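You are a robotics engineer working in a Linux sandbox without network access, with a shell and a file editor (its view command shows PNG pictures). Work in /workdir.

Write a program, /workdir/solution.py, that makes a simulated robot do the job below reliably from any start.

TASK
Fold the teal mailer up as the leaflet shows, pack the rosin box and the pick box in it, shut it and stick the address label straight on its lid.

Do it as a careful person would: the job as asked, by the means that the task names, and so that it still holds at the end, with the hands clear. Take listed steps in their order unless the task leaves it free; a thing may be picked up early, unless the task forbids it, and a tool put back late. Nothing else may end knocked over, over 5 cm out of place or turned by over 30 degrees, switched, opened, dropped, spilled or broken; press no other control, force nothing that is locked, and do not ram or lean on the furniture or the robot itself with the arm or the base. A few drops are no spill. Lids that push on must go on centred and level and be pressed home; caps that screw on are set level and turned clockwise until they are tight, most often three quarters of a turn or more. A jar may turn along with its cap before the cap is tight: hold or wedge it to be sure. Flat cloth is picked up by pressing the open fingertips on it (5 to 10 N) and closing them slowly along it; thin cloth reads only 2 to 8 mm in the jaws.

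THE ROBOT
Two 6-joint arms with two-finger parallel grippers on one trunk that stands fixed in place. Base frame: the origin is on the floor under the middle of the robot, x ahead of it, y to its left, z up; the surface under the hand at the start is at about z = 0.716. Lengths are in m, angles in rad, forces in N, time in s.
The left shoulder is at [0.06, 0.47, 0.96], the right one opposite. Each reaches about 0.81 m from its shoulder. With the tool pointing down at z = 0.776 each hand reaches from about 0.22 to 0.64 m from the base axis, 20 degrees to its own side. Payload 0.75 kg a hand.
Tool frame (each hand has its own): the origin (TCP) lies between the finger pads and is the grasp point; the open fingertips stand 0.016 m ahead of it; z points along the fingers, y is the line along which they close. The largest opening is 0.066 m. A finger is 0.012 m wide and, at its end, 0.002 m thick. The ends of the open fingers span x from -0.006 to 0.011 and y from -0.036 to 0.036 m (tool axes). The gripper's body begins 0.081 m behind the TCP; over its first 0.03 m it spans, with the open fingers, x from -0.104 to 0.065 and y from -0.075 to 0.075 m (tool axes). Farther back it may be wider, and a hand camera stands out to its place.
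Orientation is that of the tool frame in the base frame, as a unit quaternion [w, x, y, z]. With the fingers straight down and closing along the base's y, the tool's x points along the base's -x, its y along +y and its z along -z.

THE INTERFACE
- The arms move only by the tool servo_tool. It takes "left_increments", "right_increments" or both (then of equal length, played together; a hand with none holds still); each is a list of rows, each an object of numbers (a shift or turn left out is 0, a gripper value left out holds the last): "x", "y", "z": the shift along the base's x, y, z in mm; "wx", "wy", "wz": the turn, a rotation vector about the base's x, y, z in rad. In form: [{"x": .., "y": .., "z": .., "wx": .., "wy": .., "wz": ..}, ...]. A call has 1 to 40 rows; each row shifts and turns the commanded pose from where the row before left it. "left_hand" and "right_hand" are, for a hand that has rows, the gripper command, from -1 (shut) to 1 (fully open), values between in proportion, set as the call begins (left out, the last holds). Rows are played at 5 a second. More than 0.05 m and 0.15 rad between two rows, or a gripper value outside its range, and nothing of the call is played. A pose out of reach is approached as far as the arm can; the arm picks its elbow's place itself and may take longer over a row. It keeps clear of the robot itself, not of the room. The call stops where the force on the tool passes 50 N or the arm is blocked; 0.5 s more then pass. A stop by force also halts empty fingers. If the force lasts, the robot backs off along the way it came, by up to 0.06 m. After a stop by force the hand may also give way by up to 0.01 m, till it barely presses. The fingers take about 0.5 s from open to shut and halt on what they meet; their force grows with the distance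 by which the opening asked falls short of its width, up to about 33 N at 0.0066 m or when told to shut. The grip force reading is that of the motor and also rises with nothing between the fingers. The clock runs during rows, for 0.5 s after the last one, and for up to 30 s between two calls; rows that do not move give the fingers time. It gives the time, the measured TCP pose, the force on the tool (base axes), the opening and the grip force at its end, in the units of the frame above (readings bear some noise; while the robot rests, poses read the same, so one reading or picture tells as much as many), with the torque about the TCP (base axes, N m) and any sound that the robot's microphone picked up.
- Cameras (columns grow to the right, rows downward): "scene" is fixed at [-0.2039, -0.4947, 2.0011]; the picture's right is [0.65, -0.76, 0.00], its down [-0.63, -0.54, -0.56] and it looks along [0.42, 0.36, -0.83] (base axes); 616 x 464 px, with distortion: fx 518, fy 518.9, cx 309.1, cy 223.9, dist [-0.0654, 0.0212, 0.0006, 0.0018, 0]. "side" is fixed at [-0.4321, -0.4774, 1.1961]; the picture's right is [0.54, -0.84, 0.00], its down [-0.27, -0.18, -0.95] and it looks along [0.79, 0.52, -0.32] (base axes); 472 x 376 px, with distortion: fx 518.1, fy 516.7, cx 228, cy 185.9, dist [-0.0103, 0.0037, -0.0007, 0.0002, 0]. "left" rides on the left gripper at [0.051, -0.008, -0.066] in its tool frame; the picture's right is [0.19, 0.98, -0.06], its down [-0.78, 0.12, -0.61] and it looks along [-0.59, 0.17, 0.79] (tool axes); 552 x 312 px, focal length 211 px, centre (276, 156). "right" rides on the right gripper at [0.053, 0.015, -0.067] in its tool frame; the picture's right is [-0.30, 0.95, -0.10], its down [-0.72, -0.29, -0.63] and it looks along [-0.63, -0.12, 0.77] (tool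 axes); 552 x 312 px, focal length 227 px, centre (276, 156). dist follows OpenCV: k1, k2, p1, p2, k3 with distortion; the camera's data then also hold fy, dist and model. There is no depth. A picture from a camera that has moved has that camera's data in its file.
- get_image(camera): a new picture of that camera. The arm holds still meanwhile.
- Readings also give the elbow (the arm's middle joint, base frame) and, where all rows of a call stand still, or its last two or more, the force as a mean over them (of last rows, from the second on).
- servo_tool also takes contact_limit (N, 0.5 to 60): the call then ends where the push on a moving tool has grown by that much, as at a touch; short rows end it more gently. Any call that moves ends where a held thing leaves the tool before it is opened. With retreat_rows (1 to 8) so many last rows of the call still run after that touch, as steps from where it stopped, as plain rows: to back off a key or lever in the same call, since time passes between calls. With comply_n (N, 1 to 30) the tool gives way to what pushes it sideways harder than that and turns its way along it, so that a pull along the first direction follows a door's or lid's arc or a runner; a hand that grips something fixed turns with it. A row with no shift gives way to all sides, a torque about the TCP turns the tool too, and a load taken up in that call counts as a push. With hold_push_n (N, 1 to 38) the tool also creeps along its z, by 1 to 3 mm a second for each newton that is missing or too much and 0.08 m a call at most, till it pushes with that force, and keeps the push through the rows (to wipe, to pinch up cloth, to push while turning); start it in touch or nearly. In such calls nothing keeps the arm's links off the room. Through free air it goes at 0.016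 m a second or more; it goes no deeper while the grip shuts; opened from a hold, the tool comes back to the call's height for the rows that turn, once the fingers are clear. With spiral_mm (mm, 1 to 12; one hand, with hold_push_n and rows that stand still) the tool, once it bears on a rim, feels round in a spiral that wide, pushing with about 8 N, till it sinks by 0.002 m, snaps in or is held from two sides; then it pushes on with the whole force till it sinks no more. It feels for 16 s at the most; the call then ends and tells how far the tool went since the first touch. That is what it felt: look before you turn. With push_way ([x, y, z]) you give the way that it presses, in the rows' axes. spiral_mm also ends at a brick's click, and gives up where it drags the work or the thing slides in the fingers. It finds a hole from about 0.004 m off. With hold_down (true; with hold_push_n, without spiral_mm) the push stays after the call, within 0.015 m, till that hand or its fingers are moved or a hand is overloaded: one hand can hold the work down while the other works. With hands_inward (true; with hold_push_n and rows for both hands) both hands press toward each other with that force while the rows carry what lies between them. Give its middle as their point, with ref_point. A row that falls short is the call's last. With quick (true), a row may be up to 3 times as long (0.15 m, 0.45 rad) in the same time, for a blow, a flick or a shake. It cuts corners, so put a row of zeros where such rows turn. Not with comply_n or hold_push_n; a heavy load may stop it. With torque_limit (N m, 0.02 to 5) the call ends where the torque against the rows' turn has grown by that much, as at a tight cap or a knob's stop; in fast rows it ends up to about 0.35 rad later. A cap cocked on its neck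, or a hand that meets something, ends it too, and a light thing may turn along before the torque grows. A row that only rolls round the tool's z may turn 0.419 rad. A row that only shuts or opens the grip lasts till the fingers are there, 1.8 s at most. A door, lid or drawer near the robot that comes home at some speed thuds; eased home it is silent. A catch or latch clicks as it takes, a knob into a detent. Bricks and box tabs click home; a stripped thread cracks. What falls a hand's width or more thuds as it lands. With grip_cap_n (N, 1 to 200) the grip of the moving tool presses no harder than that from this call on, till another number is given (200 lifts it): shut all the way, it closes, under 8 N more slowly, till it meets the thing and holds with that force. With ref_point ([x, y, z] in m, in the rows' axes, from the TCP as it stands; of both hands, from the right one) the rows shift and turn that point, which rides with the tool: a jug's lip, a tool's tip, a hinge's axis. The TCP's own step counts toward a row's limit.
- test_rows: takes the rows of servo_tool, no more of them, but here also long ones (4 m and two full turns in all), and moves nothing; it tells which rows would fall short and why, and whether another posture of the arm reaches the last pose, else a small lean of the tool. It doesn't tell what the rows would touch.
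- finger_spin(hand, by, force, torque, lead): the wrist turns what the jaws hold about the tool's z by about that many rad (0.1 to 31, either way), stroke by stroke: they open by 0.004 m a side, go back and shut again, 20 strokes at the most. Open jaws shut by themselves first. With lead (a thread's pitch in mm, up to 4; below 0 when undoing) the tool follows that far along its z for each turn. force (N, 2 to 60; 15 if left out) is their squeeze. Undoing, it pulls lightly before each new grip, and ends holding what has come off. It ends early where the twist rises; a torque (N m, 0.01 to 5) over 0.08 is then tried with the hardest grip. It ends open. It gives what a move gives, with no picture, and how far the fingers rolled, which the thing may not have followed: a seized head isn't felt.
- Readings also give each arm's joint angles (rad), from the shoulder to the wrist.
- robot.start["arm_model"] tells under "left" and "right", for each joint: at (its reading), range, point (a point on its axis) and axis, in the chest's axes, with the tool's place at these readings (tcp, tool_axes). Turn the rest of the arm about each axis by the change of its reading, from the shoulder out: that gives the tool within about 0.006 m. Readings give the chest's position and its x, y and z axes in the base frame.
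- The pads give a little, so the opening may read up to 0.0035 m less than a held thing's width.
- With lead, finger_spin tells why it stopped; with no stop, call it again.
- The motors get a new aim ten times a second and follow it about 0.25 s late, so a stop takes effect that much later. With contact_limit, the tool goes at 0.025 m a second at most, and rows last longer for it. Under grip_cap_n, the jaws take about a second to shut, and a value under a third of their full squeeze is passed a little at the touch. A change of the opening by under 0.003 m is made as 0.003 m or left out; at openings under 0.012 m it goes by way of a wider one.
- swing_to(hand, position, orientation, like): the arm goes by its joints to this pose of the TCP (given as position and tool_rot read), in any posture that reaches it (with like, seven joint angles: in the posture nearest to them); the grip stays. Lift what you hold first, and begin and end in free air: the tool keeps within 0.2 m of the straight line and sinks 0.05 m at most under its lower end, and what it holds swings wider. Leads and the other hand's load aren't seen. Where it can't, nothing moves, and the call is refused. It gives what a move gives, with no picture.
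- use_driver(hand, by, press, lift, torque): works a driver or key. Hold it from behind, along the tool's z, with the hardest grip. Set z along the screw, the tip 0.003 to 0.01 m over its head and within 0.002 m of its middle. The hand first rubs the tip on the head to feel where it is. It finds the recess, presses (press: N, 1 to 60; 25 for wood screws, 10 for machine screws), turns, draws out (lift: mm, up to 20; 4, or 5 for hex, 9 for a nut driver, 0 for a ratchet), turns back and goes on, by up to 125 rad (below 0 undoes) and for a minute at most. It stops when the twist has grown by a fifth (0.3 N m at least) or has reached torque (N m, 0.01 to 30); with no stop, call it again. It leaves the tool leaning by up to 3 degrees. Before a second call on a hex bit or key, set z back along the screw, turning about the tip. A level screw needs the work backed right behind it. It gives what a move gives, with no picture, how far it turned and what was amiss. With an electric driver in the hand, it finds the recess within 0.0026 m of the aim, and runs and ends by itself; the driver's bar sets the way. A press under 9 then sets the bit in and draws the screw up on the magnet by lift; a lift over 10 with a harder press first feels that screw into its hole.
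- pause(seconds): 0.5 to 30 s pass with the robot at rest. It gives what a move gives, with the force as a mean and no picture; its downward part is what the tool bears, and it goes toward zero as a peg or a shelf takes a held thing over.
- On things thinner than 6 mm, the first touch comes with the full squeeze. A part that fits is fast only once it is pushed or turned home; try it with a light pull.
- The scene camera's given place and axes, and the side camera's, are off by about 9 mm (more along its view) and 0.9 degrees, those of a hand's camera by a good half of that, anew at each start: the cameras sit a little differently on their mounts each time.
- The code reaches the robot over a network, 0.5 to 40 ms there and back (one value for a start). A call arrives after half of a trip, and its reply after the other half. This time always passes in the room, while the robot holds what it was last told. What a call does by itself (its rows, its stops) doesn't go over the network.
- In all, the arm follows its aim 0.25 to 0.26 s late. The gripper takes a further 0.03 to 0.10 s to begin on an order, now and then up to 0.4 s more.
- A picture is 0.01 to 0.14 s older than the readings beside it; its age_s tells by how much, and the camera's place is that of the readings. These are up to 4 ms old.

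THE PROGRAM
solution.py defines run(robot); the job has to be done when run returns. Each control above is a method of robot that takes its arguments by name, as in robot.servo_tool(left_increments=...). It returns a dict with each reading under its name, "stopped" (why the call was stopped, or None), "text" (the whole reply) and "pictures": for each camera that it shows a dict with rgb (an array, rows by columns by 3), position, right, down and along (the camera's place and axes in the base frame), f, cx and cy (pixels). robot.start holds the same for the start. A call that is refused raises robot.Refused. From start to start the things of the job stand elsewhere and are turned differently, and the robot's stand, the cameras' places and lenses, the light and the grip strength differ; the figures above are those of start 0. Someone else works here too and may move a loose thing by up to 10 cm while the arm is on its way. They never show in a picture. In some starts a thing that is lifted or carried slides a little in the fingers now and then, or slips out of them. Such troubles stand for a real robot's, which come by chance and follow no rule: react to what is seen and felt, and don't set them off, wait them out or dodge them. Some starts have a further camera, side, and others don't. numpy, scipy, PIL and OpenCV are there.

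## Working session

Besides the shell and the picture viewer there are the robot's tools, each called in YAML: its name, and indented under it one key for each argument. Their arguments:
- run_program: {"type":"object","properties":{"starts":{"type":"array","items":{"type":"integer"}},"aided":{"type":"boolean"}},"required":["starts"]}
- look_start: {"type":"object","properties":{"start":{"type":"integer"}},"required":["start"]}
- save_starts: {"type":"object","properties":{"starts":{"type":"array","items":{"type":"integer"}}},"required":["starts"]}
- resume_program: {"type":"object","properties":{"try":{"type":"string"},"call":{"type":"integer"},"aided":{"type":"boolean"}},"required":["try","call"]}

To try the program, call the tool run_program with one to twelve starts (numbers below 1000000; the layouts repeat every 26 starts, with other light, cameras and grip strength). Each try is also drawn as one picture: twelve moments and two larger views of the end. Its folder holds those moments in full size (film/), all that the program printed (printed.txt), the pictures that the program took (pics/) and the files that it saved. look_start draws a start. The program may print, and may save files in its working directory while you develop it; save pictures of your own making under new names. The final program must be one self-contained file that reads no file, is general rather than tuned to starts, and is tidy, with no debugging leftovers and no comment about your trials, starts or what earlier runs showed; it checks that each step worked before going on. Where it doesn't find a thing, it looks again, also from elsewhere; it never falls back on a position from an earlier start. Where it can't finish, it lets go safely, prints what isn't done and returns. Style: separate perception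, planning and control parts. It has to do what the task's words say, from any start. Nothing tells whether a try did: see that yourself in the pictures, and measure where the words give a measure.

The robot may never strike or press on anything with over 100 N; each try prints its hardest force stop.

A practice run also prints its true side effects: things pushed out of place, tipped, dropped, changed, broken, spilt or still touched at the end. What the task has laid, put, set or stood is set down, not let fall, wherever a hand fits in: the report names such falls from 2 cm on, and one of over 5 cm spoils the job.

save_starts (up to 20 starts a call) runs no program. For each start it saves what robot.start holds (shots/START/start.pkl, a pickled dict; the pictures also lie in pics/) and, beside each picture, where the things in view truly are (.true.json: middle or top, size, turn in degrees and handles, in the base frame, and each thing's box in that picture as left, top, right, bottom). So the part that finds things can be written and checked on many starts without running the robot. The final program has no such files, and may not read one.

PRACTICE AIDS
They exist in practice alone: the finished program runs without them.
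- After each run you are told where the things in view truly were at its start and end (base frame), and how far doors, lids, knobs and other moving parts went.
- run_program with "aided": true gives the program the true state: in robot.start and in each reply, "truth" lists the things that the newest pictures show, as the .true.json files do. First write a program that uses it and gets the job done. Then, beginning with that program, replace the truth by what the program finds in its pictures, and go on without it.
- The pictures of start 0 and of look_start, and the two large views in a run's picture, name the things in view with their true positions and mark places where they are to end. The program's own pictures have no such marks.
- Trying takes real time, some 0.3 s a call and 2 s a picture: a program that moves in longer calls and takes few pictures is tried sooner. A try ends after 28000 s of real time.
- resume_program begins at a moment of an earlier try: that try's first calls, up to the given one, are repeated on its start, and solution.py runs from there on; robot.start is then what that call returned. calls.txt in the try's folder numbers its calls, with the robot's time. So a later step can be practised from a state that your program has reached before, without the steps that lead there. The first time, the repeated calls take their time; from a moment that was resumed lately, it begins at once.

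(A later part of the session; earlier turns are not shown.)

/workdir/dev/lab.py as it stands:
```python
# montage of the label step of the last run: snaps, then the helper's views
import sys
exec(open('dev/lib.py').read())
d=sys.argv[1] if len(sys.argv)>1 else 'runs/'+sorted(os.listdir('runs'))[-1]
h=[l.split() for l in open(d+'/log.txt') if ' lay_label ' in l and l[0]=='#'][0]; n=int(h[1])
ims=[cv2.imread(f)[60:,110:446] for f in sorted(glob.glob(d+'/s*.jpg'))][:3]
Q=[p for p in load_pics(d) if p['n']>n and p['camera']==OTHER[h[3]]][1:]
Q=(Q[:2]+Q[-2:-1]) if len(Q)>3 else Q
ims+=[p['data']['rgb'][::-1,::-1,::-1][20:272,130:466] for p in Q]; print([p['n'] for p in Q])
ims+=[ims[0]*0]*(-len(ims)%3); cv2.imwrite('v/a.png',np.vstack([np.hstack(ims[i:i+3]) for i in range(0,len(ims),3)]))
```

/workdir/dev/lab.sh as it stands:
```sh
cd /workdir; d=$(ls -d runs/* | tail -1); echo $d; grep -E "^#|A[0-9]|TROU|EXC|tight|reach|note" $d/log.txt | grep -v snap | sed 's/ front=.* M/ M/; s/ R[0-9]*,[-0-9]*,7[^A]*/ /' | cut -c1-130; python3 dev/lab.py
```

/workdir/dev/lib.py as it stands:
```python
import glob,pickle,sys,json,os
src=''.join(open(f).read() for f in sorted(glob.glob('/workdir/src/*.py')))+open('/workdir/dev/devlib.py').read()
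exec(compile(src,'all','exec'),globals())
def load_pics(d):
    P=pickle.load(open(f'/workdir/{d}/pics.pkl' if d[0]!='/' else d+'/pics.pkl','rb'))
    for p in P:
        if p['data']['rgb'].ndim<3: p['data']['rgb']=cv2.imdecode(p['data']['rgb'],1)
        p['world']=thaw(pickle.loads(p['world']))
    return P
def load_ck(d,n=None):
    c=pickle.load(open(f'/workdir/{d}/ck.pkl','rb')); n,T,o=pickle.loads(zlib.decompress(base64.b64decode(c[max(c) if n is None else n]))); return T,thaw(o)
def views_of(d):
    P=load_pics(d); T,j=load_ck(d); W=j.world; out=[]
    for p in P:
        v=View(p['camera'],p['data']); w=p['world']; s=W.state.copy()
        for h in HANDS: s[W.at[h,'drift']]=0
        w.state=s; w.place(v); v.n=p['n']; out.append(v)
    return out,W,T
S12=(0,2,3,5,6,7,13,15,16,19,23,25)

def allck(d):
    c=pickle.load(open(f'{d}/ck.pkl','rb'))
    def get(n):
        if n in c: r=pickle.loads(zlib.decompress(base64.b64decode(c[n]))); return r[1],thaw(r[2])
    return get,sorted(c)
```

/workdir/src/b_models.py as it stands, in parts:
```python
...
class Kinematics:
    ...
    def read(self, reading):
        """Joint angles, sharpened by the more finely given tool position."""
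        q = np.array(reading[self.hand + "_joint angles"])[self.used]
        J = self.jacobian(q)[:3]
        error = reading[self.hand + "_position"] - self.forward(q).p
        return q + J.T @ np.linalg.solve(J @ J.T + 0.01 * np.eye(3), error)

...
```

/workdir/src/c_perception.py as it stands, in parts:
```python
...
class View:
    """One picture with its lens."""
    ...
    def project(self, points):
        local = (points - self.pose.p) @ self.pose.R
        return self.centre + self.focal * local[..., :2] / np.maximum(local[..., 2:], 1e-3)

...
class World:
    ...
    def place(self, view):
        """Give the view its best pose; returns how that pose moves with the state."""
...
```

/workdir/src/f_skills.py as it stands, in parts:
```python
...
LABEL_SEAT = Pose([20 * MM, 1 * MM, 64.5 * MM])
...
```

```bash
bash /workdir/dev/lab.sh
```

```text
runs/077_start28
# 685 find_label right
686 R 392,-175,149 w66.1 | M403,24,730/-90? A234,-382,804/-88
  note feeder 0.79 236,-381/-86 err 2,1,0/2
  note feeder 0.92 235,-380/-87 err 1,2,1/1
# 689 nudge_feeder right
693 R 468,-153,61 e4,-11,1 F4,-18,13 | A265,-387,804/-75
  note feeder 0.88 268,-383/-74 err 3,4,1/1
  note feeder 0.79 268,-384/-74 err 3,3,1/1
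# 703 lay_label right
  note feeder 0.78 268,-384/-74 err 3,3,1/1
  note feeder 0.92 267,-384/-75 err 2,3,1/0
713 R 436,-168,78 e-1,-2,4 w0.4 | A265,-383,809/-76
715 R 432,-147,164 | A289,-389,879/-78/t46
721 R 31,-30,113 e-2,-2,0 | A409,5,830/-93/t32
722 R 39,-34,69 | A406,1,798/-93/t5
724 R 36,-37,67 | A403,7,797/-90/t5
727 L 4,7,66 F7,7,15 w40.7 | A403,7,797/-90/t3
728 R 36,-37,66 w6.1 | A403,6,795/-90/t3
729 R 61,-46,68 e0,0,2 w5.7 | A403,5,793/-90/t3
732 L 6,8,87 e1,0,2 w39.9 | A403,6,793/-90/t3
# 737 press_label left
740 L 4,-7,69 e-36,9,-1 w42.2 | lid=92 A403,5,793/-90/t3
[723, 725, 745]
```

View /workdir/v/a.png

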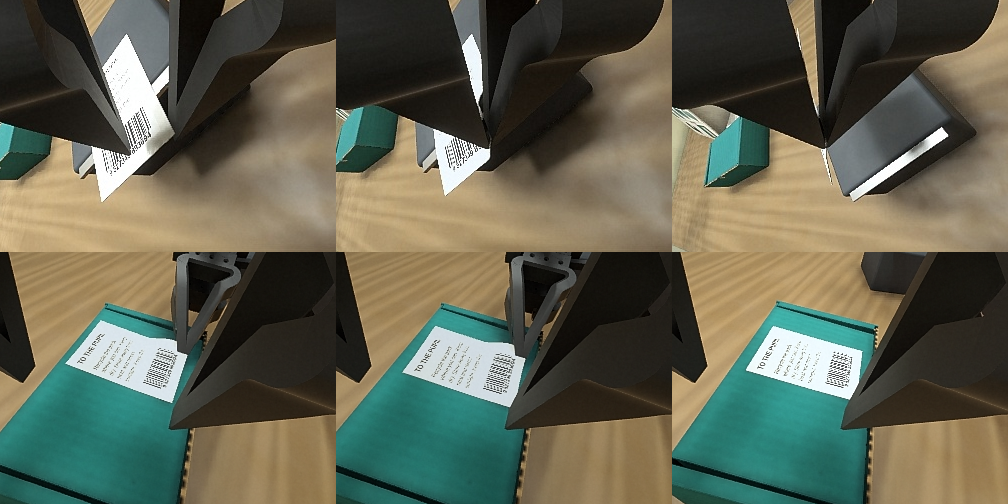

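```bash
cd /workdir && for d in 075_start28 075_start29 075_start31 075_start40 075_start46 063_start6 063_start7; do grep -o "A[0-9]*,[-0-9]*,[0-9]*/[-0-9/t]*" runs/$d/log.txt | tail -1; done | tr '\n' ' '; python3 - <<'E'
exec(open('dev/lib.py').read())
ims=[]
for d in ('077_start28','075_start29','075_start40','075_start46'):
    L=[l.split() for l in open(f'runs/{d}/log.txt') if l[0]=='#']; n=int([l for l in L if l[2]=='press_label'][0][1])
    p=[p for p in load_pics('runs/'+d) if p['n']>n and p['camera']=='left'][1]; v=View('left',p['data']); w=p['world']; w.place(v)
    c=v.project((w.mailer*LABEL_SEAT).p).astype(int); im=cv2.getRectSubPix(p['data']['rgb'],(140,110),tuple(map(float,c)))[::-1,::-1,::-1]
    ims.append(cv2.resize(im,None,fx=2.2,fy=2.2,interpolation=cv2.INTER_CUBIC)); print(p['truth']['address label'])
cv2.imwrite('v/a.png',np.hstack(ims))
E
```

```text
A402,6,793/-83/t3 A397,-17,787/-90/t3 A398,-17,777/-92/t3 A401,-3,781/-87/t3 A393,-1,778/-82/t3 A377,-23,782/-82/t2 A354,3,785/-90/t2 {'name': 'address label', 'centre': [0.403, 0.005, 0.793], 'size': [0.06, 0.085, 0.0], 'yaw': -90.0, 'tilt': 3, 'foot_top_z': [0.791, 0.795]}
{'name': 'address label', 'centre': [0.397, -0.017, 0.787], 'size': [0.06, 0.085, 0.0], 'yaw': -90.0, 'tilt': 3, 'foot_top_z': [0.786, 0.789]}
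{'name': 'address label', 'centre': [0.401, -0.003, 0.781], 'size': [0.06, 0.085, 0.0], 'yaw': -87.0, 'tilt': 3, 'foot_top_z': [0.779, 0.783]}
{'name': 'address label', 'centre': [0.393, -0.001, 0.778], 'size': [0.06, 0.085, 0.0], 'yaw': -82.0, 'tilt': 3, 'foot_top_z': [0.776, 0.779]}
```

View /workdir/v/a.png

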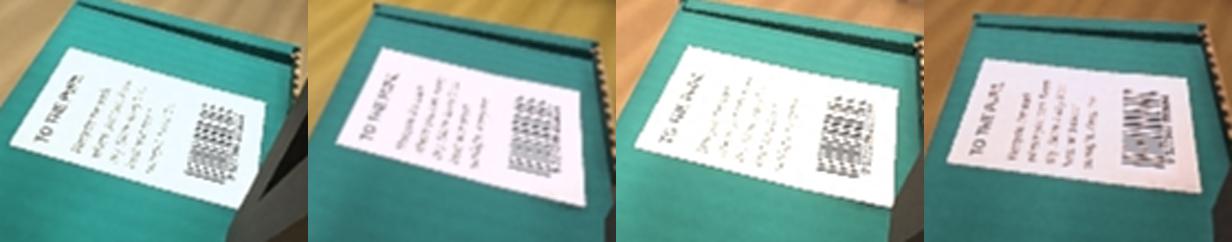

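```bash
cd /workdir && wc -l src/*.py && cat src/g_job.py
```

```text
    97 src/a_geometry.py
   205 src/b_models.py
   610 src/c_perception.py
   209 src/d_control.py
   218 src/e_planning.py
   624 src/f_skills.py
   220 src/g_job.py
  2183 total
# ======================================================================================
# The job
# ======================================================================================

ASIDE = Place(300, -85, 260)
CALIBRATION = (Place(40, 50, 170, fore=-5, twist=90), Place(30, -10, 130, out=15, twist=63), Place(10, 40, 110),
               Place(115, 10, 70, out=25), Place(120, -50, 75, fore=-10, twist=-59), Place(100, -40, 60, out=10),
               Place(110, 60, 65, out=30, twist=90), Place(120, 0, 90, out=-5, twist=121),
               Place(100, -20, 200, out=10, fore=12, twist=100))
OVERLOOK = (Place(200, -45, 210), Place(350, -45, 210), Place(500, -65, 210))
TRIES = 5

# What shows that a step worked: the degrees at which its creases usually rest and by how much they may fall short,
# the number of tabs that have clicked home by then, and the box that is in the mailer.
# A step that was cut short is done again, unless it can be done only once and has worked all the same.
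Step = namedtuple("Step", "words skill hands creases short clicks box once grip", defaults=({}, 0, 0, None, False, None))


class Job(Handling):
    def __init__(self, robot):
        world = World(robot.start)
        super().__init__(world, Arms(robot, world))
        self.done = 0

    def agenda(self):
        """The steps that are still to do, in the leaflet's order."""
        things = self.bench.things if self.bench else {}
        takers = {name: [plan_box_grip(self.room, name, things[name])[1]] if name in things else HANDS for name in BOXES}
        nearer = "left" if "feeder" in things and things["feeder"].p[1] > 0 else "right"
        labeller, grip = plan_label_grip(self.room, things["feeder"])[1:] if "feeder" in things else (nearer, LABEL_GRIPS[0])
        return [
            Step("raise the back wall", "raise_back_wall", HANDS, {"back": 41}, 16, once=True),
            Step("fold the back wall", "fold_back_wall", HANDS, {"back": 90}, 11),
            Step("fold the front wall", "fold_front_wall", HANDS, {"front": 89}, 11),
            *[Step(f"fold the {side} ears in", "fold_ears", [side], {f"{side} front ear": 94, f"{side} back ear": 94}, 35)
              for side in HANDS],
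            *[Step(f"roll the {side} side wall in", "fold_side", [side],
                   {f"{side} {part}": 90 for part in ("outer", "top", "inner")}, 20, clicks, once=True)
              for side, clicks in zip(HANDS, (2, 4))],
            *[Step(f"pack the {name}", "pack", takers[name], box=name, once=True) for name in BOX_SEATS],
            Step("fold the tuck flap", "fold_tuck", HANDS, {"tuck": 56}, 18),
            *[Step(f"fold the lid's {side} wing", "fold_wing", [side], {f"{side} wing": 94}, 16) for side in HANDS[::-1]],
            Step("shut the lid", "shut_lid", HANDS, {"lid": 91, "tuck": 88}, 7),
            Step("find the label", "find_label", [nearer]),
            Step("lay the label on the lid", "lay_label", [labeller], grip=grip),
            Step("press the label down", "press_label", [OTHER[labeller]]),
        ][self.done:]

    # ---- looking -----------------------------------------------------------------------

    def ahead(self, x=0.385, y=0.0):
        """The hands in the frame that a mailer lying square in front of the robot would have."""
        return self.at(Pose([x, y, self.world.mailer.p[2]]).turned(-np.pi / 2))

    def tour(self, hand, hands, places):
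        """A picture from each of the places that the hand can reach."""
        for place in places:
            try:
                hands.fly(hand, place, opening=66)
            except Trouble:
                continue
            yield self.arms.look(hand)
        self.ahead().fly(hand, ASIDE)

    def calibrate(self):
        """Learn the errors of arms and cameras from views of the flat blank. Gives the widest of these views."""
        world, arms = self.world, self.arms
        arms.move({hand: self.ahead().poses(hand, [ASIDE]) for hand in HANDS}, free=True)
        views = [arms.look(camera) for camera in (*world.fixed, *HANDS)]
        score, pose = locate_blank(world, views)
        self.check(score > 0.5, "the mailer is not in sight")
        world.assume_mailer(pose, 12 * MM, 0.05)
        wide = {view.camera: view for view in views}
        for camera in world.fixed:
            world.see_mailer(wide[camera])
        over = self.ahead(*np.clip(pose([0, 0.03, 0])[:2], (0.32, -0.08), (0.37, 0.06)))
        for hand in HANDS:
            for count, view in enumerate(self.tour(hand, over, CALIBRATION)):
                if count < 2:
                    world.see_fingers(view)
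                good, sought = world.see_mailer(view, 0.45)
                if good < 0.45 * sought:
                    self.survey(hand)
                wide[hand] = view
        return list(wide.values())

    def look_around(self, earlier=()):
        """Find the things on the table from above."""
        bench = self.bench
        views = [view for hand in HANDS for view in self.tour(hand, self.ahead(), OVERLOOK)]
        views += [self.arms.look(camera) for camera in self.world.fixed]
        bench.map_table([*views, *earlier])
        if earlier:
            bench.find_stand()
            bench.find_wall()
        bench.find_feeder(views)
        for name in self.loose_boxes():
            bench.find_box(name, views)

    def loose_boxes(self):
        return [step.box for step in self.agenda() if step.box]

    def prepare(self):
        views = self.calibrate()
        self.bench = Bench(self.world, views)
        self.look_around(views)

    # ---- making room -------------------------------------------------------------------

    def park(self):
        for hand in HANDS:
            options = [(hand, [PARKED.moved(x=x, y=y)]) for x, y in ((0, 0), (-40, -40), (40, 0), (0, 50), (-70, -70))]
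            self.fly(hand, *roomiest(self.room, options, 66, [self.world.mailer])[1], opening=66)

    def clear_boxes(self, busy):
        """Carry the boxes out of the work area. Returns whether any lay in it."""
        things = self.bench.things
        grips = {name: plan_box_grip(self.room, name, things[name]) for name in self.loose_boxes()
                 if name in things and busy.query(things[name].p[:2])[0] < np.hypot(*BOXES[name][:2]) / 2 + 0.025}
        for name in sorted(grips, key=lambda name: -grips[name][0]):
            hand = grips[name][1]
            self.take_box(hand, name)
            spot = plan_parking(self.room, self.bench, busy, name, hand, things[name]) or things[name]
            self.move_box(hand, spot)
            things[name] = spot
        return bool(grips)

    def make_room(self, steps):
        """Clear the boxes away and slide the mailer until the first of the steps has room. Gives the hand for it."""
        sweeps = rehearse(self.world, steps)
        for _ in range(5):
            plan = plan_stations(self.room, sweeps)
            station, hand = plan[0]
            if (station or not steps[0].box) and self.clear_boxes(work_area(self.world, plan, sweeps)) and not station:
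                self.park()
            if not station:
                break
            for goal in plan_slide(self.room, station):
                self.drag(goal)
                self.park()
                self.survey(*HANDS)
        return hand

    # ---- doing the steps ---------------------------------------------------------------

    def back_off(self):
        """Set down what is held, let go, and draw the hands out the way that they point; a hand that holds the mailer goes last."""
        for hand, (frame, width) in list(self.carried.items()):
            with suppress(Trouble):
                if abs(self.grip(hand, 0) - width) < 5:
                    self.arms.move({hand: self.world.tip(hand).shifted(40 * MM * EZ)}, carrying=True)
                    self.move_box(hand, frame)
        self.carried.clear()
        for hand in sorted(HANDS, key=self.force):
            tip = self.world.tip(hand)
            clear = tip.shifted(10 * MM * EZ - 75 * MM * tip.R[:, 2])
            with suppress(Trouble):
                self.arms.move({hand: [tip, tip.shifted(4 * MM * EZ), clear]}, speed=0.06,
                               grip={hand: self.world.opening[hand] + 22 * MM}, grip_cap_n=200)
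            with suppress(Trouble):
                self.ahead().fly(hand, ASIDE, opening=66)

    def inspect(self, step):
        """Look whether the step has had its effect. Gives the pictures."""
        self.expect(step.creases, 4)
        doubtful = step.creases and not 0 < step.clicks <= self.clicks()
        views = self.survey(*HANDS, guesses=[{name: share * angle for name, angle in step.creases.items()}
                                             for share in (0.05, 0.55) if doubtful])
        for name, angle in step.creases.items():
            self.check(self.angle(name) > angle - step.short, f"the {name} crease is at {self.angle(name):.0f} degrees")
        self.check(self.clicks() >= step.clicks, "a tab has not clicked into its slot")
        self.check(not step.box or self.bench.packed(step.box), f"the {step.box} is not in the mailer")
        return views

    def recover(self, step, begun):
        """Get clear and take stock after some trouble. Returns whether the step can count as done."""
        self.back_off()
        with suppress(Trouble):
            self.survey(*HANDS, guesses=[step.creases] * begun)
        try:
            self.look_around()
            self.park()
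            return begun and bool(self.inspect(step)) and step.once
        except Trouble:
            return False

    def do_next_step(self):
        begun = False
        for tries_left in reversed(range(TRIES)):
            steps = self.agenda()
            try:
                hand = self.make_room(steps)
                begun = True
                self.perform(steps[0], hand)
                views = self.inspect(steps[0])
                for name in set(self.loose_boxes()) - {steps[0].box}:
                    self.bench.follow_box(name, views)
                break
            except Trouble as trouble:
                if not tries_left:
                    raise
                print(f"Trying again to {steps[0].words}: {trouble}.")
                if self.recover(steps[0], begun):
                    break
        self.done += 1

    def work(self):
        self.prepare()
        while self.agenda():
            self.do_next_step()


def run(robot):
    job = Job(robot)
    try:
        job.work()
        print("Done: the mailer is folded, packed, shut and labelled.")
    except (Trouble, robot.Refused) as trouble:
        job.back_off()
        print(f"Stopped: {trouble}. Not done: {', '.join(step.words for step in job.agenda())}.")
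```

```bash
cd /workdir && cat src/f_skills.py | head -520
```

```text
# ======================================================================================
# Skills: what the hands do
# ======================================================================================

PARKED = Place(225, -72, 150, out=12, fore=10, twist=20)
BITE = 57.5         # an opening (mm) a little short of a flap's length, so that a finger that slips stops soon
HOLD_FORCE = 38     # as the robot reads it, with the joints' friction
HOLD_FLOOR = Place(40, -15, 5, out=44)
HOLD_FLAP = Place(146, 0, 5, out=44)
HOLD_WALL = Place(72, -12, 69, out=74)
HOLD_RIM = Place(86.5, -4, 69, out=60)
BOX_SEATS = {"pick box": Pose([27 * MM, 1 * MM, CARD / 2]), "rosin box": Pose([-29 * MM, 1 * MM, CARD / 2])}
LABEL_SEAT = Pose([20 * MM, 1 * MM, 64.5 * MM])
LABEL_WATCH = Place(75, 0, 43, out=8)


class Hands:
    """Moves the hands through places in a frame: the mailer's, unless another is given."""

    def __init__(self, world, arms):
        self.world, self.arms, self.bench, self.frame = world, arms, None, None

    @property
    def room(self):
        return Room(self.world, self.bench.things)

    def at(self, frame):
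        twin = copy.copy(self)
        twin.frame = frame
        return twin

    def poses(self, hand, places):
        return [(self.frame or self.world.mailer) * place.pose(hand) for place in places]

    def go(self, hand, *places, opening=None, **options):
        turn = (self.frame or self.world.mailer).R
        self.arms.move({hand: self.poses(hand, places)}, push={hand: [(place.wrench(hand) @ turn.T).ravel() for place in places]},
                       grip=None if opening is None else {hand: opening * MM}, **options)

    def fly(self, hand, first, *places, opening=None, **options):
        poses = self.poses(hand, (first, *places))
        self.arms.move({hand: self.arms.swing(hand, poses[0]) + poses[1:]}, speed=0.2, free=True,
                       grip=None if opening is None else {hand: opening * MM}, **options)

    def settle(self, hand, *places, within=1.5, opening=None, **options):
        self.arms.reach({hand: self.poses(hand, places)}, within * MM,
                        grip=None if opening is None else {hand: opening * MM}, **options)

    def point(self, hand, place):
        """Where the point of the hand that the place speaks of is now (mailer's frame, mm, as for the right hand)."""
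        on_hand = place.pose(hand).inverse()(place.but(aside=0).pose(hand).p)
        return (self.world.mailer.inverse() * self.world.tip(hand))(on_hand) * [SIDE[hand], 1, 1] / MM

    def grip(self, hand, opening, **options):
        return self.arms.grip(hand, opening * MM, **options) / MM

    def force(self, hand):
        return self.arms.force(hand)

    def wait(self, seconds):
        self.arms.robot.pause(seconds=seconds)

    def clicks(self):
        return self.arms.heard.count("click")

    def survey(self, *hands, guesses=()):
        """Find the mailer and its creases anew, with the fixed cameras and those of these hands."""
        views = [self.arms.look(camera) for camera in (*self.world.fixed, *hands)]
        raised = ["front"] if self.angle("front") > 45 else []
        raised += ["back", "lid", "tuck", "left wing", "right wing"] if self.angle("back") > 15 else []
        guesses = [{name: self.angle(name) for name in raised} | guess for guess in ({}, *guesses)]
        self.check(self.world.find_mailer(views, list(filter(None, guesses))), "the mailer does not look as it should")
        return views

    def aim(self, hand):
        """A last look before the hand touches the mailer."""
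        before = self.world.mailer
        self.survey(hand)
        self.check(np.linalg.norm(before.twist_to(self.world.mailer) * [1, 1, 0, 0, 0, 0.15]) < 25 * MM, "the mailer has moved")

    def expect(self, degrees, spread=8):
        self.world.assume_creases(degrees, spread)

    def angle(self, crease):
        return self.world.creases[crease] / DEG

    def check(self, condition, complaint):
        if not condition:
            raise Trouble(complaint)


class Folding(Hands):
    """The folding steps. Each begins and ends with both hands parked beside the mailer."""

    def stands(self, side):
        return bool(self.angle(side + " outer") > 70)

    def hold_place(self, hand):
        return HOLD_WALL if self.stands(hand) else HOLD_FLAP

    @staticmethod
    def above(place):
        return place.moved(x=60, y=-15, z=30) if place.values["z"] > 50 else place.moved(x=5, z=100)

    def hold(self, hand, place=None):
        place = place or self.hold_place(hand)
        self.fly(hand, self.above(place), place.moved(z=10), opening=50 if place is HOLD_WALL else 60)
        press = 10
        self.go(hand, place, place.but(press=press), speed=0.04)
        for _ in range(2):
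            press += (HOLD_FORCE - self.force(hand)) / 2.5
            self.go(hand, place.but(press=press))

    def unhold(self, hand, place=None):
        place = place or self.hold_place(hand)
        self.go(hand, place, place.moved(z=5), place.moved(z=15), self.above(place))
        self.fly(hand, PARKED, opening=66)

    def let_go(self, hand, held=None):
        self.fly(hand, PARKED, opening=66)
        self.unhold(OTHER[hand], held)

    def pinch(self, hand, pivot, lean, way):
        """One finger presses at the pivot, the other bites a flat flap's edge and lifts it. Returns whether it held."""
        def leaning(angle, opening=66, press=0):
            return pivot.but(**{lean: way * angle}, press=press, aside=np.sign(pivot.values["aside"]) * opening / 2)

        self.fly(hand, pivot.moved(z=100), pivot.moved(z=30), opening=66)
        self.aim(hand)
        self.settle(hand, pivot.moved(z=5))
        self.go(hand, pivot, pivot.but(press=16), speed=0.03)
        card = self.point(hand, pivot)[2]
        self.go(hand, leaning(-4.2, press=16))
        table = self.point(hand, leaning(0, -66))[2]
        level = np.clip((table - card) / 66 / DEG, -3.2, -2) + 0.2
        self.go(hand, leaning(level, press=15), leaning(level, press=19))
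        self.grip(hand, BITE, grip_cap_n=9)
        lifting = [leaning(level + lift, 61, 19 + lift) for lift in (0.3, 0.6, 0.9, 1.2)]
        pivot = pivot.moved(**{"y": -3 * way} if lean == "fore" else {"x": -3})
        self.go(hand, *lifting, *[leaning(angle, 61, 20) for angle in (1, 5, 10, 16, 22)])
        opening = self.grip(hand, BITE)
        self.go(hand, leaning(22, press=8), leaning(22), leaning(22).moved(z=5), leaning(22).moved(z=60), opening=66, grip_cap_n=200)
        return BITE + 0.7 < opening < 64.5

    def pinch_up(self, *how):
        """Raise a flat flap by the few degrees that let a finger under it."""
        for _ in range(3):
            if self.pinch(*how):
                break

    def raise_back_wall(self, hand):
        """Hook a finger behind the back ear and lift the wall by it."""
        if self.angle("back") < 10:
            self.pinch_up(hand, Place(106, 51.3, 1.5, aside=-33), "fore", 1)
            self.expect({"back": 4, hand + " back ear": 0}, 3)
        raised = self.angle("back")
        reach, height = polar(65.2, raised)
        hook = Place(107, 54 + reach, max(height - 10, -1), out=5, fore=-6, aside=27)
        self.fly(hand, hook.moved(z=60), hook.moved(z=40), opening=54)
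        self.hold(OTHER[hand], HOLD_FLOOR)
        self.aim(hand)
        self.settle(hand, hook.moved(z=15), hook.moved(z=3))
        path = [hook.but(press=3), hook.moved(y=-9, forward=2.5), hook.moved(y=-9, z=1, forward=2.5)]
        for angle in np.linspace(raised + 11, 88, 7):
            fore = max(-6, angle - 68)
            reach, height = polar(61, angle) - polar(np.interp(angle, (45, 75), (2, 7)), 85 + fore)
            path.append(hook.but(x=105, y=51 + reach, z=height, fore=fore, out=np.interp(angle, (15, 60), (5, 22)), forward=2.5))
        self.go(hand, *path)
        self.wait(6)
        back = [place.moved(y=1, z=4).but(forward=0) for place in path[:-5:-1]]
        self.go(hand, *back, back[-1].moved(x=8, z=31), back[-1].moved(x=70, y=-30, z=71))
        self.expect({hand + " back ear": 10})
        self.let_go(hand, HOLD_FLOOR)

    def fold_back_wall(self, hand):
        def pushing(angle):
            reach, height = polar(np.interp(angle, (45, 110), (90, 63)), angle) - polar(4, angle + 90)
            return Place(np.interp(angle, (45, 110), (66, 71)), 54 + reach, height, out=np.interp(angle, (130, 160), (66, 58)))

        self.hold(OTHER[hand])
        behind = pushing(45).but(y=180, z=32, out=64)
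        self.fly(hand, behind.moved(x=120, y=-60, z=70), opening=0)
        self.aim(hand)
        self.go(hand, behind.moved(x=85, z=10), behind, free=True)
        self.go(hand, behind.but(y=155, z=58), *map(pushing, np.linspace(45, 163, 14)), pushing(163).but(press=4))
        self.wait(20)
        self.go(hand, *map(pushing, np.linspace(150, 75, 7)), pushing(75).moved(y=35), pushing(75).moved(x=110, y=35, z=20))
        self.expect({"left back ear": -15, "right back ear": -15})
        self.expect({"lid": 0, "tuck": 0, "left wing": 0, "right wing": 0}, 3)
        self.let_go(hand)

    def fold_front_wall(self, hand):
        if self.angle("front") < 45:
            self.expect({"front": 1}, 2)
            self.pinch_up(hand, Place(99, -51.3, 1.5, aside=33), "fore", -1)
            self.expect({"front": 6}, 4)
        raised = min(self.angle("front"), 70)
        reach, height = polar(61, raised)
        hook = Place(-5, -60.3 - reach, max(height - 13, -1), out=5, fore=5, aside=-33)

        def pushing(angle):
            reach, height = polar(61, angle) - polar(13, max(angle, 60)) - polar(1.5, angle + 90)
            return hook.but(y=-52 - reach, z=height, out=8, fore=np.interp(angle, (30, 150), (5, 30)),
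                            aside=-33 if angle < 70 else -22, forward=-1 if angle < 70 else 0)

        self.fly(hand, hook.moved(z=60, out=3), opening=66)
        self.hold(OTHER[hand])
        self.aim(hand)
        self.settle(hand, hook.moved(z=20), hook.moved(z=3))
        self.go(hand, hook.but(press=3), hook.moved(y=12, forward=-1.5), *map(pushing, np.arange(raised + 19, 69, 10)), speed=0.1)
        way_in, way_out = [], [pushing(85).but(y=-70, z=55), pushing(85).but(y=-78, z=75), pushing(85).but(x=100, y=-80, z=100)]
        for _ in range(3):
            before = self.world.mailer
            self.go(hand, *way_in, *map(pushing, range(75, 136, 10)), speed=0.1, opening=44)
            self.go(hand, *map(pushing, range(140, 166, 5)), *[pushing(165).but(press=press) for press in (1, 2, 3, 4)])
            self.wait(12)
            self.go(hand, *map(pushing, range(165, 94, -10)), *way_out, speed=0.15)
            self.expect({"front": 87, "left front ear": -20, "right front ear": -20}, 12)
            self.survey(hand)
            if before.inverse()(self.world.mailer.p)[1] < 8 * MM:   # else the mailer gave way, and the push fell short
                break
            way_in = [way_out[1].moved(y=-15, z=5), way_out[0].moved(y=-18, z=-5)]
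        self.let_go(hand)

    def fold_ears(self, hand):
        self.hold(OTHER[hand])
        self.aim(hand)
        for end in (1, -1):
            track = ((36, -26, 10, 46), (39, 0, 11, 47), (34, 22, 19, 52), (25, 35, 26, 55), (12, 40, 32, 58),
                     (-3, 38, 35, 60), (-16, 31, 36, 61), (-23, 19, 37, 62))
            path = [Place(90 + x, end * (54 - y), z, out=out, aside=-24 * end) for x, y, z, out in track]
            start = path[0].but(x=100, y=106 * end, z=16, out=50, aside=0)
            self.fly(hand, start.moved(x=55, z=100), start.moved(x=30, z=50), start, opening=0)
            self.go(hand, start.but(x=115, y=96 * end), path[0].but(aside=0), path[1].but(aside=0))
            self.go(hand, path[2], opening=48)
            self.go(hand, *path[3:], speed=0.03)
            pinch = path[-1].but(y=end * 50, aside=0)
            self.go(hand, pinch, pinch, pinch, opening=9)
            self.wait(2)
            self.go(hand, *path[:2:-1], path[3].moved(x=22, z=15), path[3].moved(x=30, z=85), opening=48)
        self.expect({"front": 85, "back": 84}, 4)
        self.let_go(hand)

    def roll_side(self, hand):
        """Curl the side over and press its top flat, so that all three creases keep some of their bend."""
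        if self.angle(hand + " inner") < 45:
            self.pinch_up(hand, Place(159, 0, 1.5, twist=-90, aside=33), "out", -1)
            self.expect({hand + " inner": 6}, 4)
        hook = Place(227, -8, 3, out=4, fore=4, twist=-90, aside=-33)
        self.fly(hand, hook.moved(z=45), opening=66)
        self.hold(OTHER[hand])
        self.aim(hand)
        self.go(hand, hook, free=True)
        curl = ((216, 3), (211, 22), (200, 45), (180, 73), (150, 92), (115, 104), (85, 104))
        self.go(hand, *[hook.but(x=x, z=z, fore=np.interp(x, (120, 200), (16, 4))) for x, z in curl])
        self.go(hand, hook.but(x=140, z=125, fore=16), hook.but(x=240, y=-20, z=135))
        top = Place(62, 15, 74, out=72)
        self.fly(hand, top.but(x=215, z=130, out=25), top.but(x=200, z=62, out=30), opening=14)
        self.go(hand, top.but(x=165, z=62, out=38), top.but(x=135, z=80, out=50), top.but(x=100, z=98, out=66), top.but(x=70, z=97), top.but(z=85, press=2),
                top.but(press=10), speed=0.08)
        self.go(hand, top.but(z=68, press=20))
        self.wait(8)
        self.go(hand, top, top.moved(z=20), top.moved(x=80, z=50), top.moved(x=150, y=-30, z=70))
        self.expect({hand + " outer": 50, hand + " top": 53, hand + " inner": 36})

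    def square_front(self, hand):
        """Nudge the front wall upright: if it leans out, its ears' corners prop up the side walls' tops."""
        nudge = Place(35, -53, 50, out=10, fore=10, aside=-22)
        self.fly(hand, nudge.but(x=120, y=-75, z=125), nudge.but(y=-78, z=90), nudge.but(y=-78), opening=44)
        self.go(hand, nudge, nudge, nudge.but(y=-70), speed=0.04)
        self.go(hand, nudge.but(y=-72, z=90), nudge.but(x=120, y=-70, z=125))

    def lock_side(self, hand):
        def pushing(angle):
            reach, height = polar(np.interp(angle, (50, 80), (62, 54)), angle) + polar(2.5, angle - 90)
            return Place(93.2 + reach, -3, height, out=17, fore=8, twist=-90, aside=-25)

        def squeezing(lean, opening, depth):
            place = pushing(90).but(out=lean, aside=-opening / 2)
            x, z = np.array([96, 64.5]) - polar(depth, 90 - lean) - polar(0.089 * depth * (lean < 0), -lean)
            return place.but(x=max(x, 97) if lean > 0 else x, z=z)

        enough = 2 + 2 * self.stands(OTHER[hand])
        shut, astride = squeezing(-19, 21, 36), Place(89, -3, 32, out=-15, fore=8, twist=-90)
        if self.stands(hand):
            self.fly(hand, astride.but(x=130, y=-20, z=120, out=0), astride.but(z=80, out=0), squeezing(-10, 50, 20), opening=50)
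        else:
            self.fly(hand, pushing(30).moved(x=80, z=100), pushing(30).moved(x=35, z=30), opening=50)
            self.go(hand, *map(pushing, (45, 55, 65, 76, 88)), squeezing(8, 50, 12), squeezing(-10, 50, 20))
        for lean, opening, depth in ((-24, 42, 32), (-24, 33, 34), (-22, 26, 35), (-19, 0, 36)):
            self.go(hand, squeezing(lean, max(opening, 21), depth), opening=opening)
        self.go(hand, shut, opening=0, grip_cap_n=8)
        for force in (12, 18, 23, 28, 33):
            if self.clicks() < enough:
                self.go(hand, shut.but(press=force, inward=-3))
        self.go(hand, shut.moved(z=4))
        self.go(hand, astride, opening=40, grip_cap_n=200)
        self.go(hand, astride.but(z=45, out=-8), astride.but(z=80, out=0), astride.but(x=130, y=-20, z=120, out=0))
        self.check(self.clicks() >= enough, "the tabs did not click into their slots")

    def fold_side(self, hand):
        if self.angle(hand + " outer") < 25:
            self.roll_side(hand)
        else:
            self.hold(OTHER[hand])
            self.aim(hand)
        if not self.stands(OTHER[hand]):
            self.square_front(hand)
        self.lock_side(hand)
        self.expect({f"{hand} {end} ear": 90 for end in ("front", "back")}, 1)
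        self.expect({"front": 89, "back": 89}, 2)
        self.let_go(hand)

    def fold_tuck(self, hand):
        """Take the tuck flap by its side edge and roll it over, leaving it springy enough to hold the lid shut."""
        self.hold(OTHER[hand])
        self.aim(hand)
        _, y, z = panel_poses(Pose(), self.world.creases)["tuck"](PANELS["tuck"].pivot) / MM
        first = max(0, self.angle("back") + self.angle("lid") + self.angle("tuck") - 90)

        def rolled(angle):
            up, ahead = polar(32, angle)
            return Place(54, y - ahead, z + up, out=90, twist=180, fore=angle)

        self.fly(hand, rolled(first).but(x=150, y=0, z=230), rolled(first).but(x=105), opening=40)
        self.settle(hand, rolled(first))
        self.grip(hand, 0)
        self.go(hand, *[rolled(angle).moved(fore=min(angle, 12)) for angle in np.linspace(first + 10, 112, 11)], opening=0)
        self.go(hand, *map(rolled, np.linspace(102, 56, 6)))
        self.go(hand, rolled(56), rolled(56), rolled(56).but(x=100), rolled(56).moved(x=110, y=-30), opening=36)
        self.expect({hand + " wing": -8})
        self.expect({"lid": 0}, 4)
        self.let_go(hand)

    def fold_wing(self, hand):
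        self.hold(OTHER[hand])
        self.aim(hand)
        _, y, z = panel_poses(Pose(), self.world.creases)["lid"]([0, 172 * MM, 0]) / MM
        track = ((42, 0), (37, 23), (27, 37), (13, 43), (-3, 41), (-17, 33), (-24, 20))
        path = [Place(82 + x, y - ahead, z, out=72, aside=-24) for x, ahead in track]
        start = path[0].but(y=y + 22, aside=0)
        self.fly(hand, start.moved(x=70, y=-50, z=20), start.moved(x=40), start, opening=0)
        self.go(hand, path[0].but(aside=0))
        self.go(hand, path[1], opening=48)
        self.go(hand, *path[2:], speed=0.04)
        pinch = path[-1].but(y=y - 4, aside=0)
        self.go(hand, pinch, pinch, pinch, opening=9)
        self.wait(1)
        self.go(hand, *path[:2:-1], path[2], path[2].moved(x=50), opening=48)
        self.expect({"lid": 0}, 4)
        self.let_go(hand)

    def shut_lid(self, hand):
        """Bring the lid down with one fingertip on it and the other bending the tuck flap under."""
        def touching(lid, tuck):
            crease = np.array([54.0, 0]) + polar(63, self.angle("back")) + polar(104.7, 90 + lid)
            return (crease - polar(42, 90 + lid) + polar(1.5, lid),
                    crease + polar(37, 90 + lid + tuck) + polar(1.5, lid + tuck))

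        def wedge(lid, tuck, opening):
            on_lid, on_tuck = touching(lid, tuck)
            lean = np.arctan2(*(on_lid - on_tuck)[::-1]) / DEG
            down, back = polar(np.interp(tuck, (55, 95), (1, 5)), lid) + polar(np.interp(lid, (0, 35), (0, 2.5)), lid - 90)
            return Place(0, *on_tuck, out=np.interp(lid, (0, 45), (28, 10)), fore=max(lean, -12), aside=-opening / 2,
                         press=down, forward=-back)

        def pressing(lid, fore, opening, press=4):
            return Place(0, *touching(lid, 0)[0], out=10, fore=fore, aside=opening / 2, press=press)

        lid, tuck = self.angle("back") + self.angle("lid") - 90, self.angle("tuck")
        self.hold(OTHER[hand], HOLD_RIM)
        self.aim(hand)
        if lid < 63:
            low = max(40, lid)
            self.fly(hand, wedge(lid, tuck, 54).moved(x=120, y=-40, z=40), opening=54)
            self.settle(hand, wedge(lid, tuck, 54).moved(z=35), wedge(lid, tuck, 54).moved(z=8))
            self.go(hand, *[wedge(*angles, 54) for angles in np.linspace((lid, tuck), (low, 100), 8)], speed=0.04)
            self.go(hand, wedge(max(low, 48), 115, 46), opening=46)
            for angle in (55, 62, 69):
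                self.go(hand, wedge(max(low, angle), 115, 46), speed=0.04)
            self.go(hand, pressing(71, 16, 54), opening=54)
        else:
            self.fly(hand, pressing(lid, -2, 54, 0).moved(z=40), opening=54)
        self.go(hand, pressing(75, -2, 60), opening=60)
        self.go(hand, *[pressing(angle, -2, 60) for angle in (80, 85, 90)], pressing(90, -2, 60, 16), speed=0.04)
        self.wait(5)
        self.go(hand, pressing(90, -2, 60, 0), pressing(85, -2, 60, 0), speed=0.02)
        self.go(hand, pressing(90, -2, 60, 0).moved(z=70))
        self.let_go(hand, HOLD_RIM)
        self.expect({"left wing": 92, "right wing": 92}, 2)


class Handling(Folding):
    """Moves whole things: the mailer, the boxes and the label."""

    def __init__(self, world, arms):
        super().__init__(world, arms)
        self.carried = {}   # for a hand that holds a box: where it took it, and the box's width in mm

    def perform(self, step, hand):
        getattr(self, step.skill)(hand, *filter(None, (step.box, step.grip)))

    def drag_tracks(self, hand, ahead):
        """Ways for a hand to press on flat card or, if its side is up, to straddle the corner that trails; and its opening."""
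        if self.stands(hand):
            corners = ([Place(95, -5, z, out=out, twist=33, aside=30, inward=2) for z, out in ((22, 45), (34, 33))] if ahead > 0 else
                       [Place(82, 31, z, out=out, swing=-25, inward=2) for z, out in ((44, 64), (54, 58))])
            return [[corner.moved(x=70, y=-10 * ahead, z=60), corner.moved(x=10, y=-10 * ahead), corner] for corner in corners], 60
        spots, entry = [(145, -18, -90)] + [(195, -25, twist) for twist in (-90, 90, 130, -130)], {"x": 210}
        if self.angle(hand + " outer") + self.angle(hand + " inner") > 15:
            spots = [(80, -20, -90)]
        elif self.angle("back") < 10:
            spots, entry = [(x, y, twist) for x, y in ((135, 0), (135, 35), (190, 0), (190, 35), (112, 85), (100, 165))
                            for twist in (90, 130, -90)], {}
        spots = [Place(x, y, 1.5, twist=twist) for x, y, twist in spots]
        return [[spot.but(z=130, **entry), spot.but(z=85), spot.but(z=12), spot.but(press=6)] for spot in spots], 0

    def drag(self, goal, lean=5):
        """Slide the mailer over the table with both hands."""
        stations, tracks, paths, pushes = way_between(self.world.mailer, goal), {}, {}, {}
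        for hand in HANDS:
            options, opening = self.drag_tracks(hand, 1 if stations[0].inverse()(goal.p)[1] > -3 * MM else -1)
            _, (*tracks[hand], spot) = roomiest(self.room, [(hand, track) for track in options], opening, stations)
            upright = [station * spot.pose(hand) for station in stations]
            way = unit(upright[-1].p - upright[0].p)
            paths[hand] = [pose.nudged(np.r_[0, 0, 0, cross(EZ, way) * lean * DEG]) for pose in upright[:1] * 2 + upright]
            pull = 0.3 + 0.5 * spot.values["press"]
            bearing = [(spot.wrench(hand) @ station.R.T).ravel() for station in stations]
            pushes[hand] = [np.zeros(6), bearing[0], *(bearing + np.r_[pull * way, 0, 0, 0])]
            self.fly(hand, *tracks[hand], opening=opening)
        self.arms.move(paths, speed=0.06, push=pushes)
        self.world.assume_mailer(goal, 6 * MM, 0.04)
        self.arms.move({hand: paths[hand][-1:] + self.poses(hand, track[::-1]) for hand, track in tracks.items()})

    def take_box(self, hand, name):
        """Grip a box and lift it a little."""
        things, width = self.bench.things, BOXES[name][0] / MM
        self.check(name in things, f"the {name} is not in sight")
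        things[name] = plan_box_grip(self.room, name, things[name], [hand])[2]
        for height in (120, 45, 28):
            self.at(things[name]).fly(hand, BOX_GRIP.moved(z=height), opening=66)
            self.check(self.bench.trace_box(name, self.arms.look(hand)), f"the {name} is not where it was")
        near = self.at(things[name])
        near.settle(hand, BOX_GRIP.moved(z=23), within=2.5, opening=width + 18)
        near.go(hand, BOX_GRIP, speed=0.06)
        held = self.grip(hand, 0, grip_cap_n=12)
        self.check(abs(held - width) < 8, f"the fingers missed the {name}")
        self.carried[hand] = near.frame, held
        near.go(hand, BOX_GRIP.moved(z=BOX_LIFT), carrying=True)

    def put_box(self, hand, frame):
        """Set the held box down in the frame and draw the hand up."""
        near, width = self.at(frame), self.carried[hand][1]
        self.check(abs(self.grip(hand, 0) - width) < 5, "a box slipped from the fingers")
        near.go(hand, BOX_GRIP.moved(z=8), BOX_GRIP.but(press=3), speed=0.06, carrying=True)
        self.grip(hand, width + 9, grip_cap_n=200)
        del self.carried[hand]
        near.go(hand, BOX_GRIP.moved(z=75))

    def move_box(self, hand, goal):
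        """Carry the held box low over the table and set it down."""
        start = self.world.tip(hand) * BOX_GRIP.moved(z=BOX_LIFT).pose(hand).inverse()
        self.arms.move({hand: [frame * BOX_GRIP.moved(z=BOX_LIFT).pose(hand) for frame in way_between(start, goal)]}, carrying=True)
        self.put_box(hand, goal)
        self.at(goal).go(hand, BOX_GRIP.moved(z=120))

    def pack(self, hand, name):
        self.take_box(hand, name)
        self.fly(hand, BOX_GRIP.moved(x=215, z=BOX_LIFT + 5), carrying=True)
        self.aim(OTHER[hand])
        self.go(hand, BOX_GRIP.moved(x=150, y=-5, z=78), carrying=True)
        seat = self.world.mailer * BOX_SEATS[name]
        self.at(seat).settle(hand, BOX_GRIP.moved(z=76), within=2, carrying=True)
        self.put_box(hand, seat)
        self.grip(hand, 66)
        self.see_packed(hand, name, seat)
        self.go(hand, BOX_GRIP.moved(x=170, y=-20, z=110))
        self.fly(hand, PARKED)

    def see_packed(self, hand, name, seat):
        self.bench.things[name] = seat
        self.check(self.bench.trace_box(name, self.arms.look(hand)) and self.bench.packed(name), f"the {name} is not in the mailer")

    def see_feeder(self, hand):
        self.check("feeder" in self.bench.things, "the label is not in sight")
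        for _ in range(2):
            label, views = self.bench.things["feeder"] * LABEL_ON_FEEDER, []
            for place in (Place(-10, -10, 75, fore=-8, twist=90), Place(45, -5, 65, out=46, fore=-10, twist=90)):
                self.at(label).fly(hand, place, opening=66)
                views.append(self.arms.look(hand))
            if self.bench.trace_label(views):
                return self.bench.things["feeder"]
        raise Trouble("the label is not where it was")

    def nudge_feeder(self, hand):
        """Push the feeder a little away from the robot, by the near corner beside the label."""
        touch, feeder = Place(48, -74, 61, fore=-10, twist=90), self.bench.things["feeder"]
        arc = [feeder * Pose.about(-0.15 * SIDE[hand] * EX, EZ, SIDE[hand] * angle * DEG) for angle in range(0, 17, 4)]
        self.at(feeder).fly(hand, touch.moved(z=60), opening=0)
        self.at(feeder).settle(hand, touch.moved(z=22))
        self.arms.move({hand: [frame * touch.pose(hand) for frame in arc]}, speed=0.04)
        self.bench.things["feeder"] = arc[-1]
        self.at(arc[-1]).go(hand, touch.moved(y=-10), touch.moved(y=-10, z=60))

    def find_label(self, hand):
        for _ in range(3):
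            if plan_label_grip(self.room, self.see_feeder(hand))[0]:
                break
            self.nudge_feeder(hand)
        self.fly(hand, PARKED)

    def take_label(self, hand, grip):
        """Take the label's overhanging corner from the side and peel the label off its feeder."""
        near, (over, beside, _) = self.at(self.see_feeder(hand) * LABEL_ON_FEEDER), label_approach(grip)
        near.fly(hand, over, opening=20)
        near.settle(hand, beside)
        near.settle(hand, grip, within=2)
        self.grip(hand, 0)
        near.go(hand, *[grip.moved(y=y, z=z) for y, z in ((2, 15), (8, 35), (20, 60), (20, 90))], speed=0.04)
```

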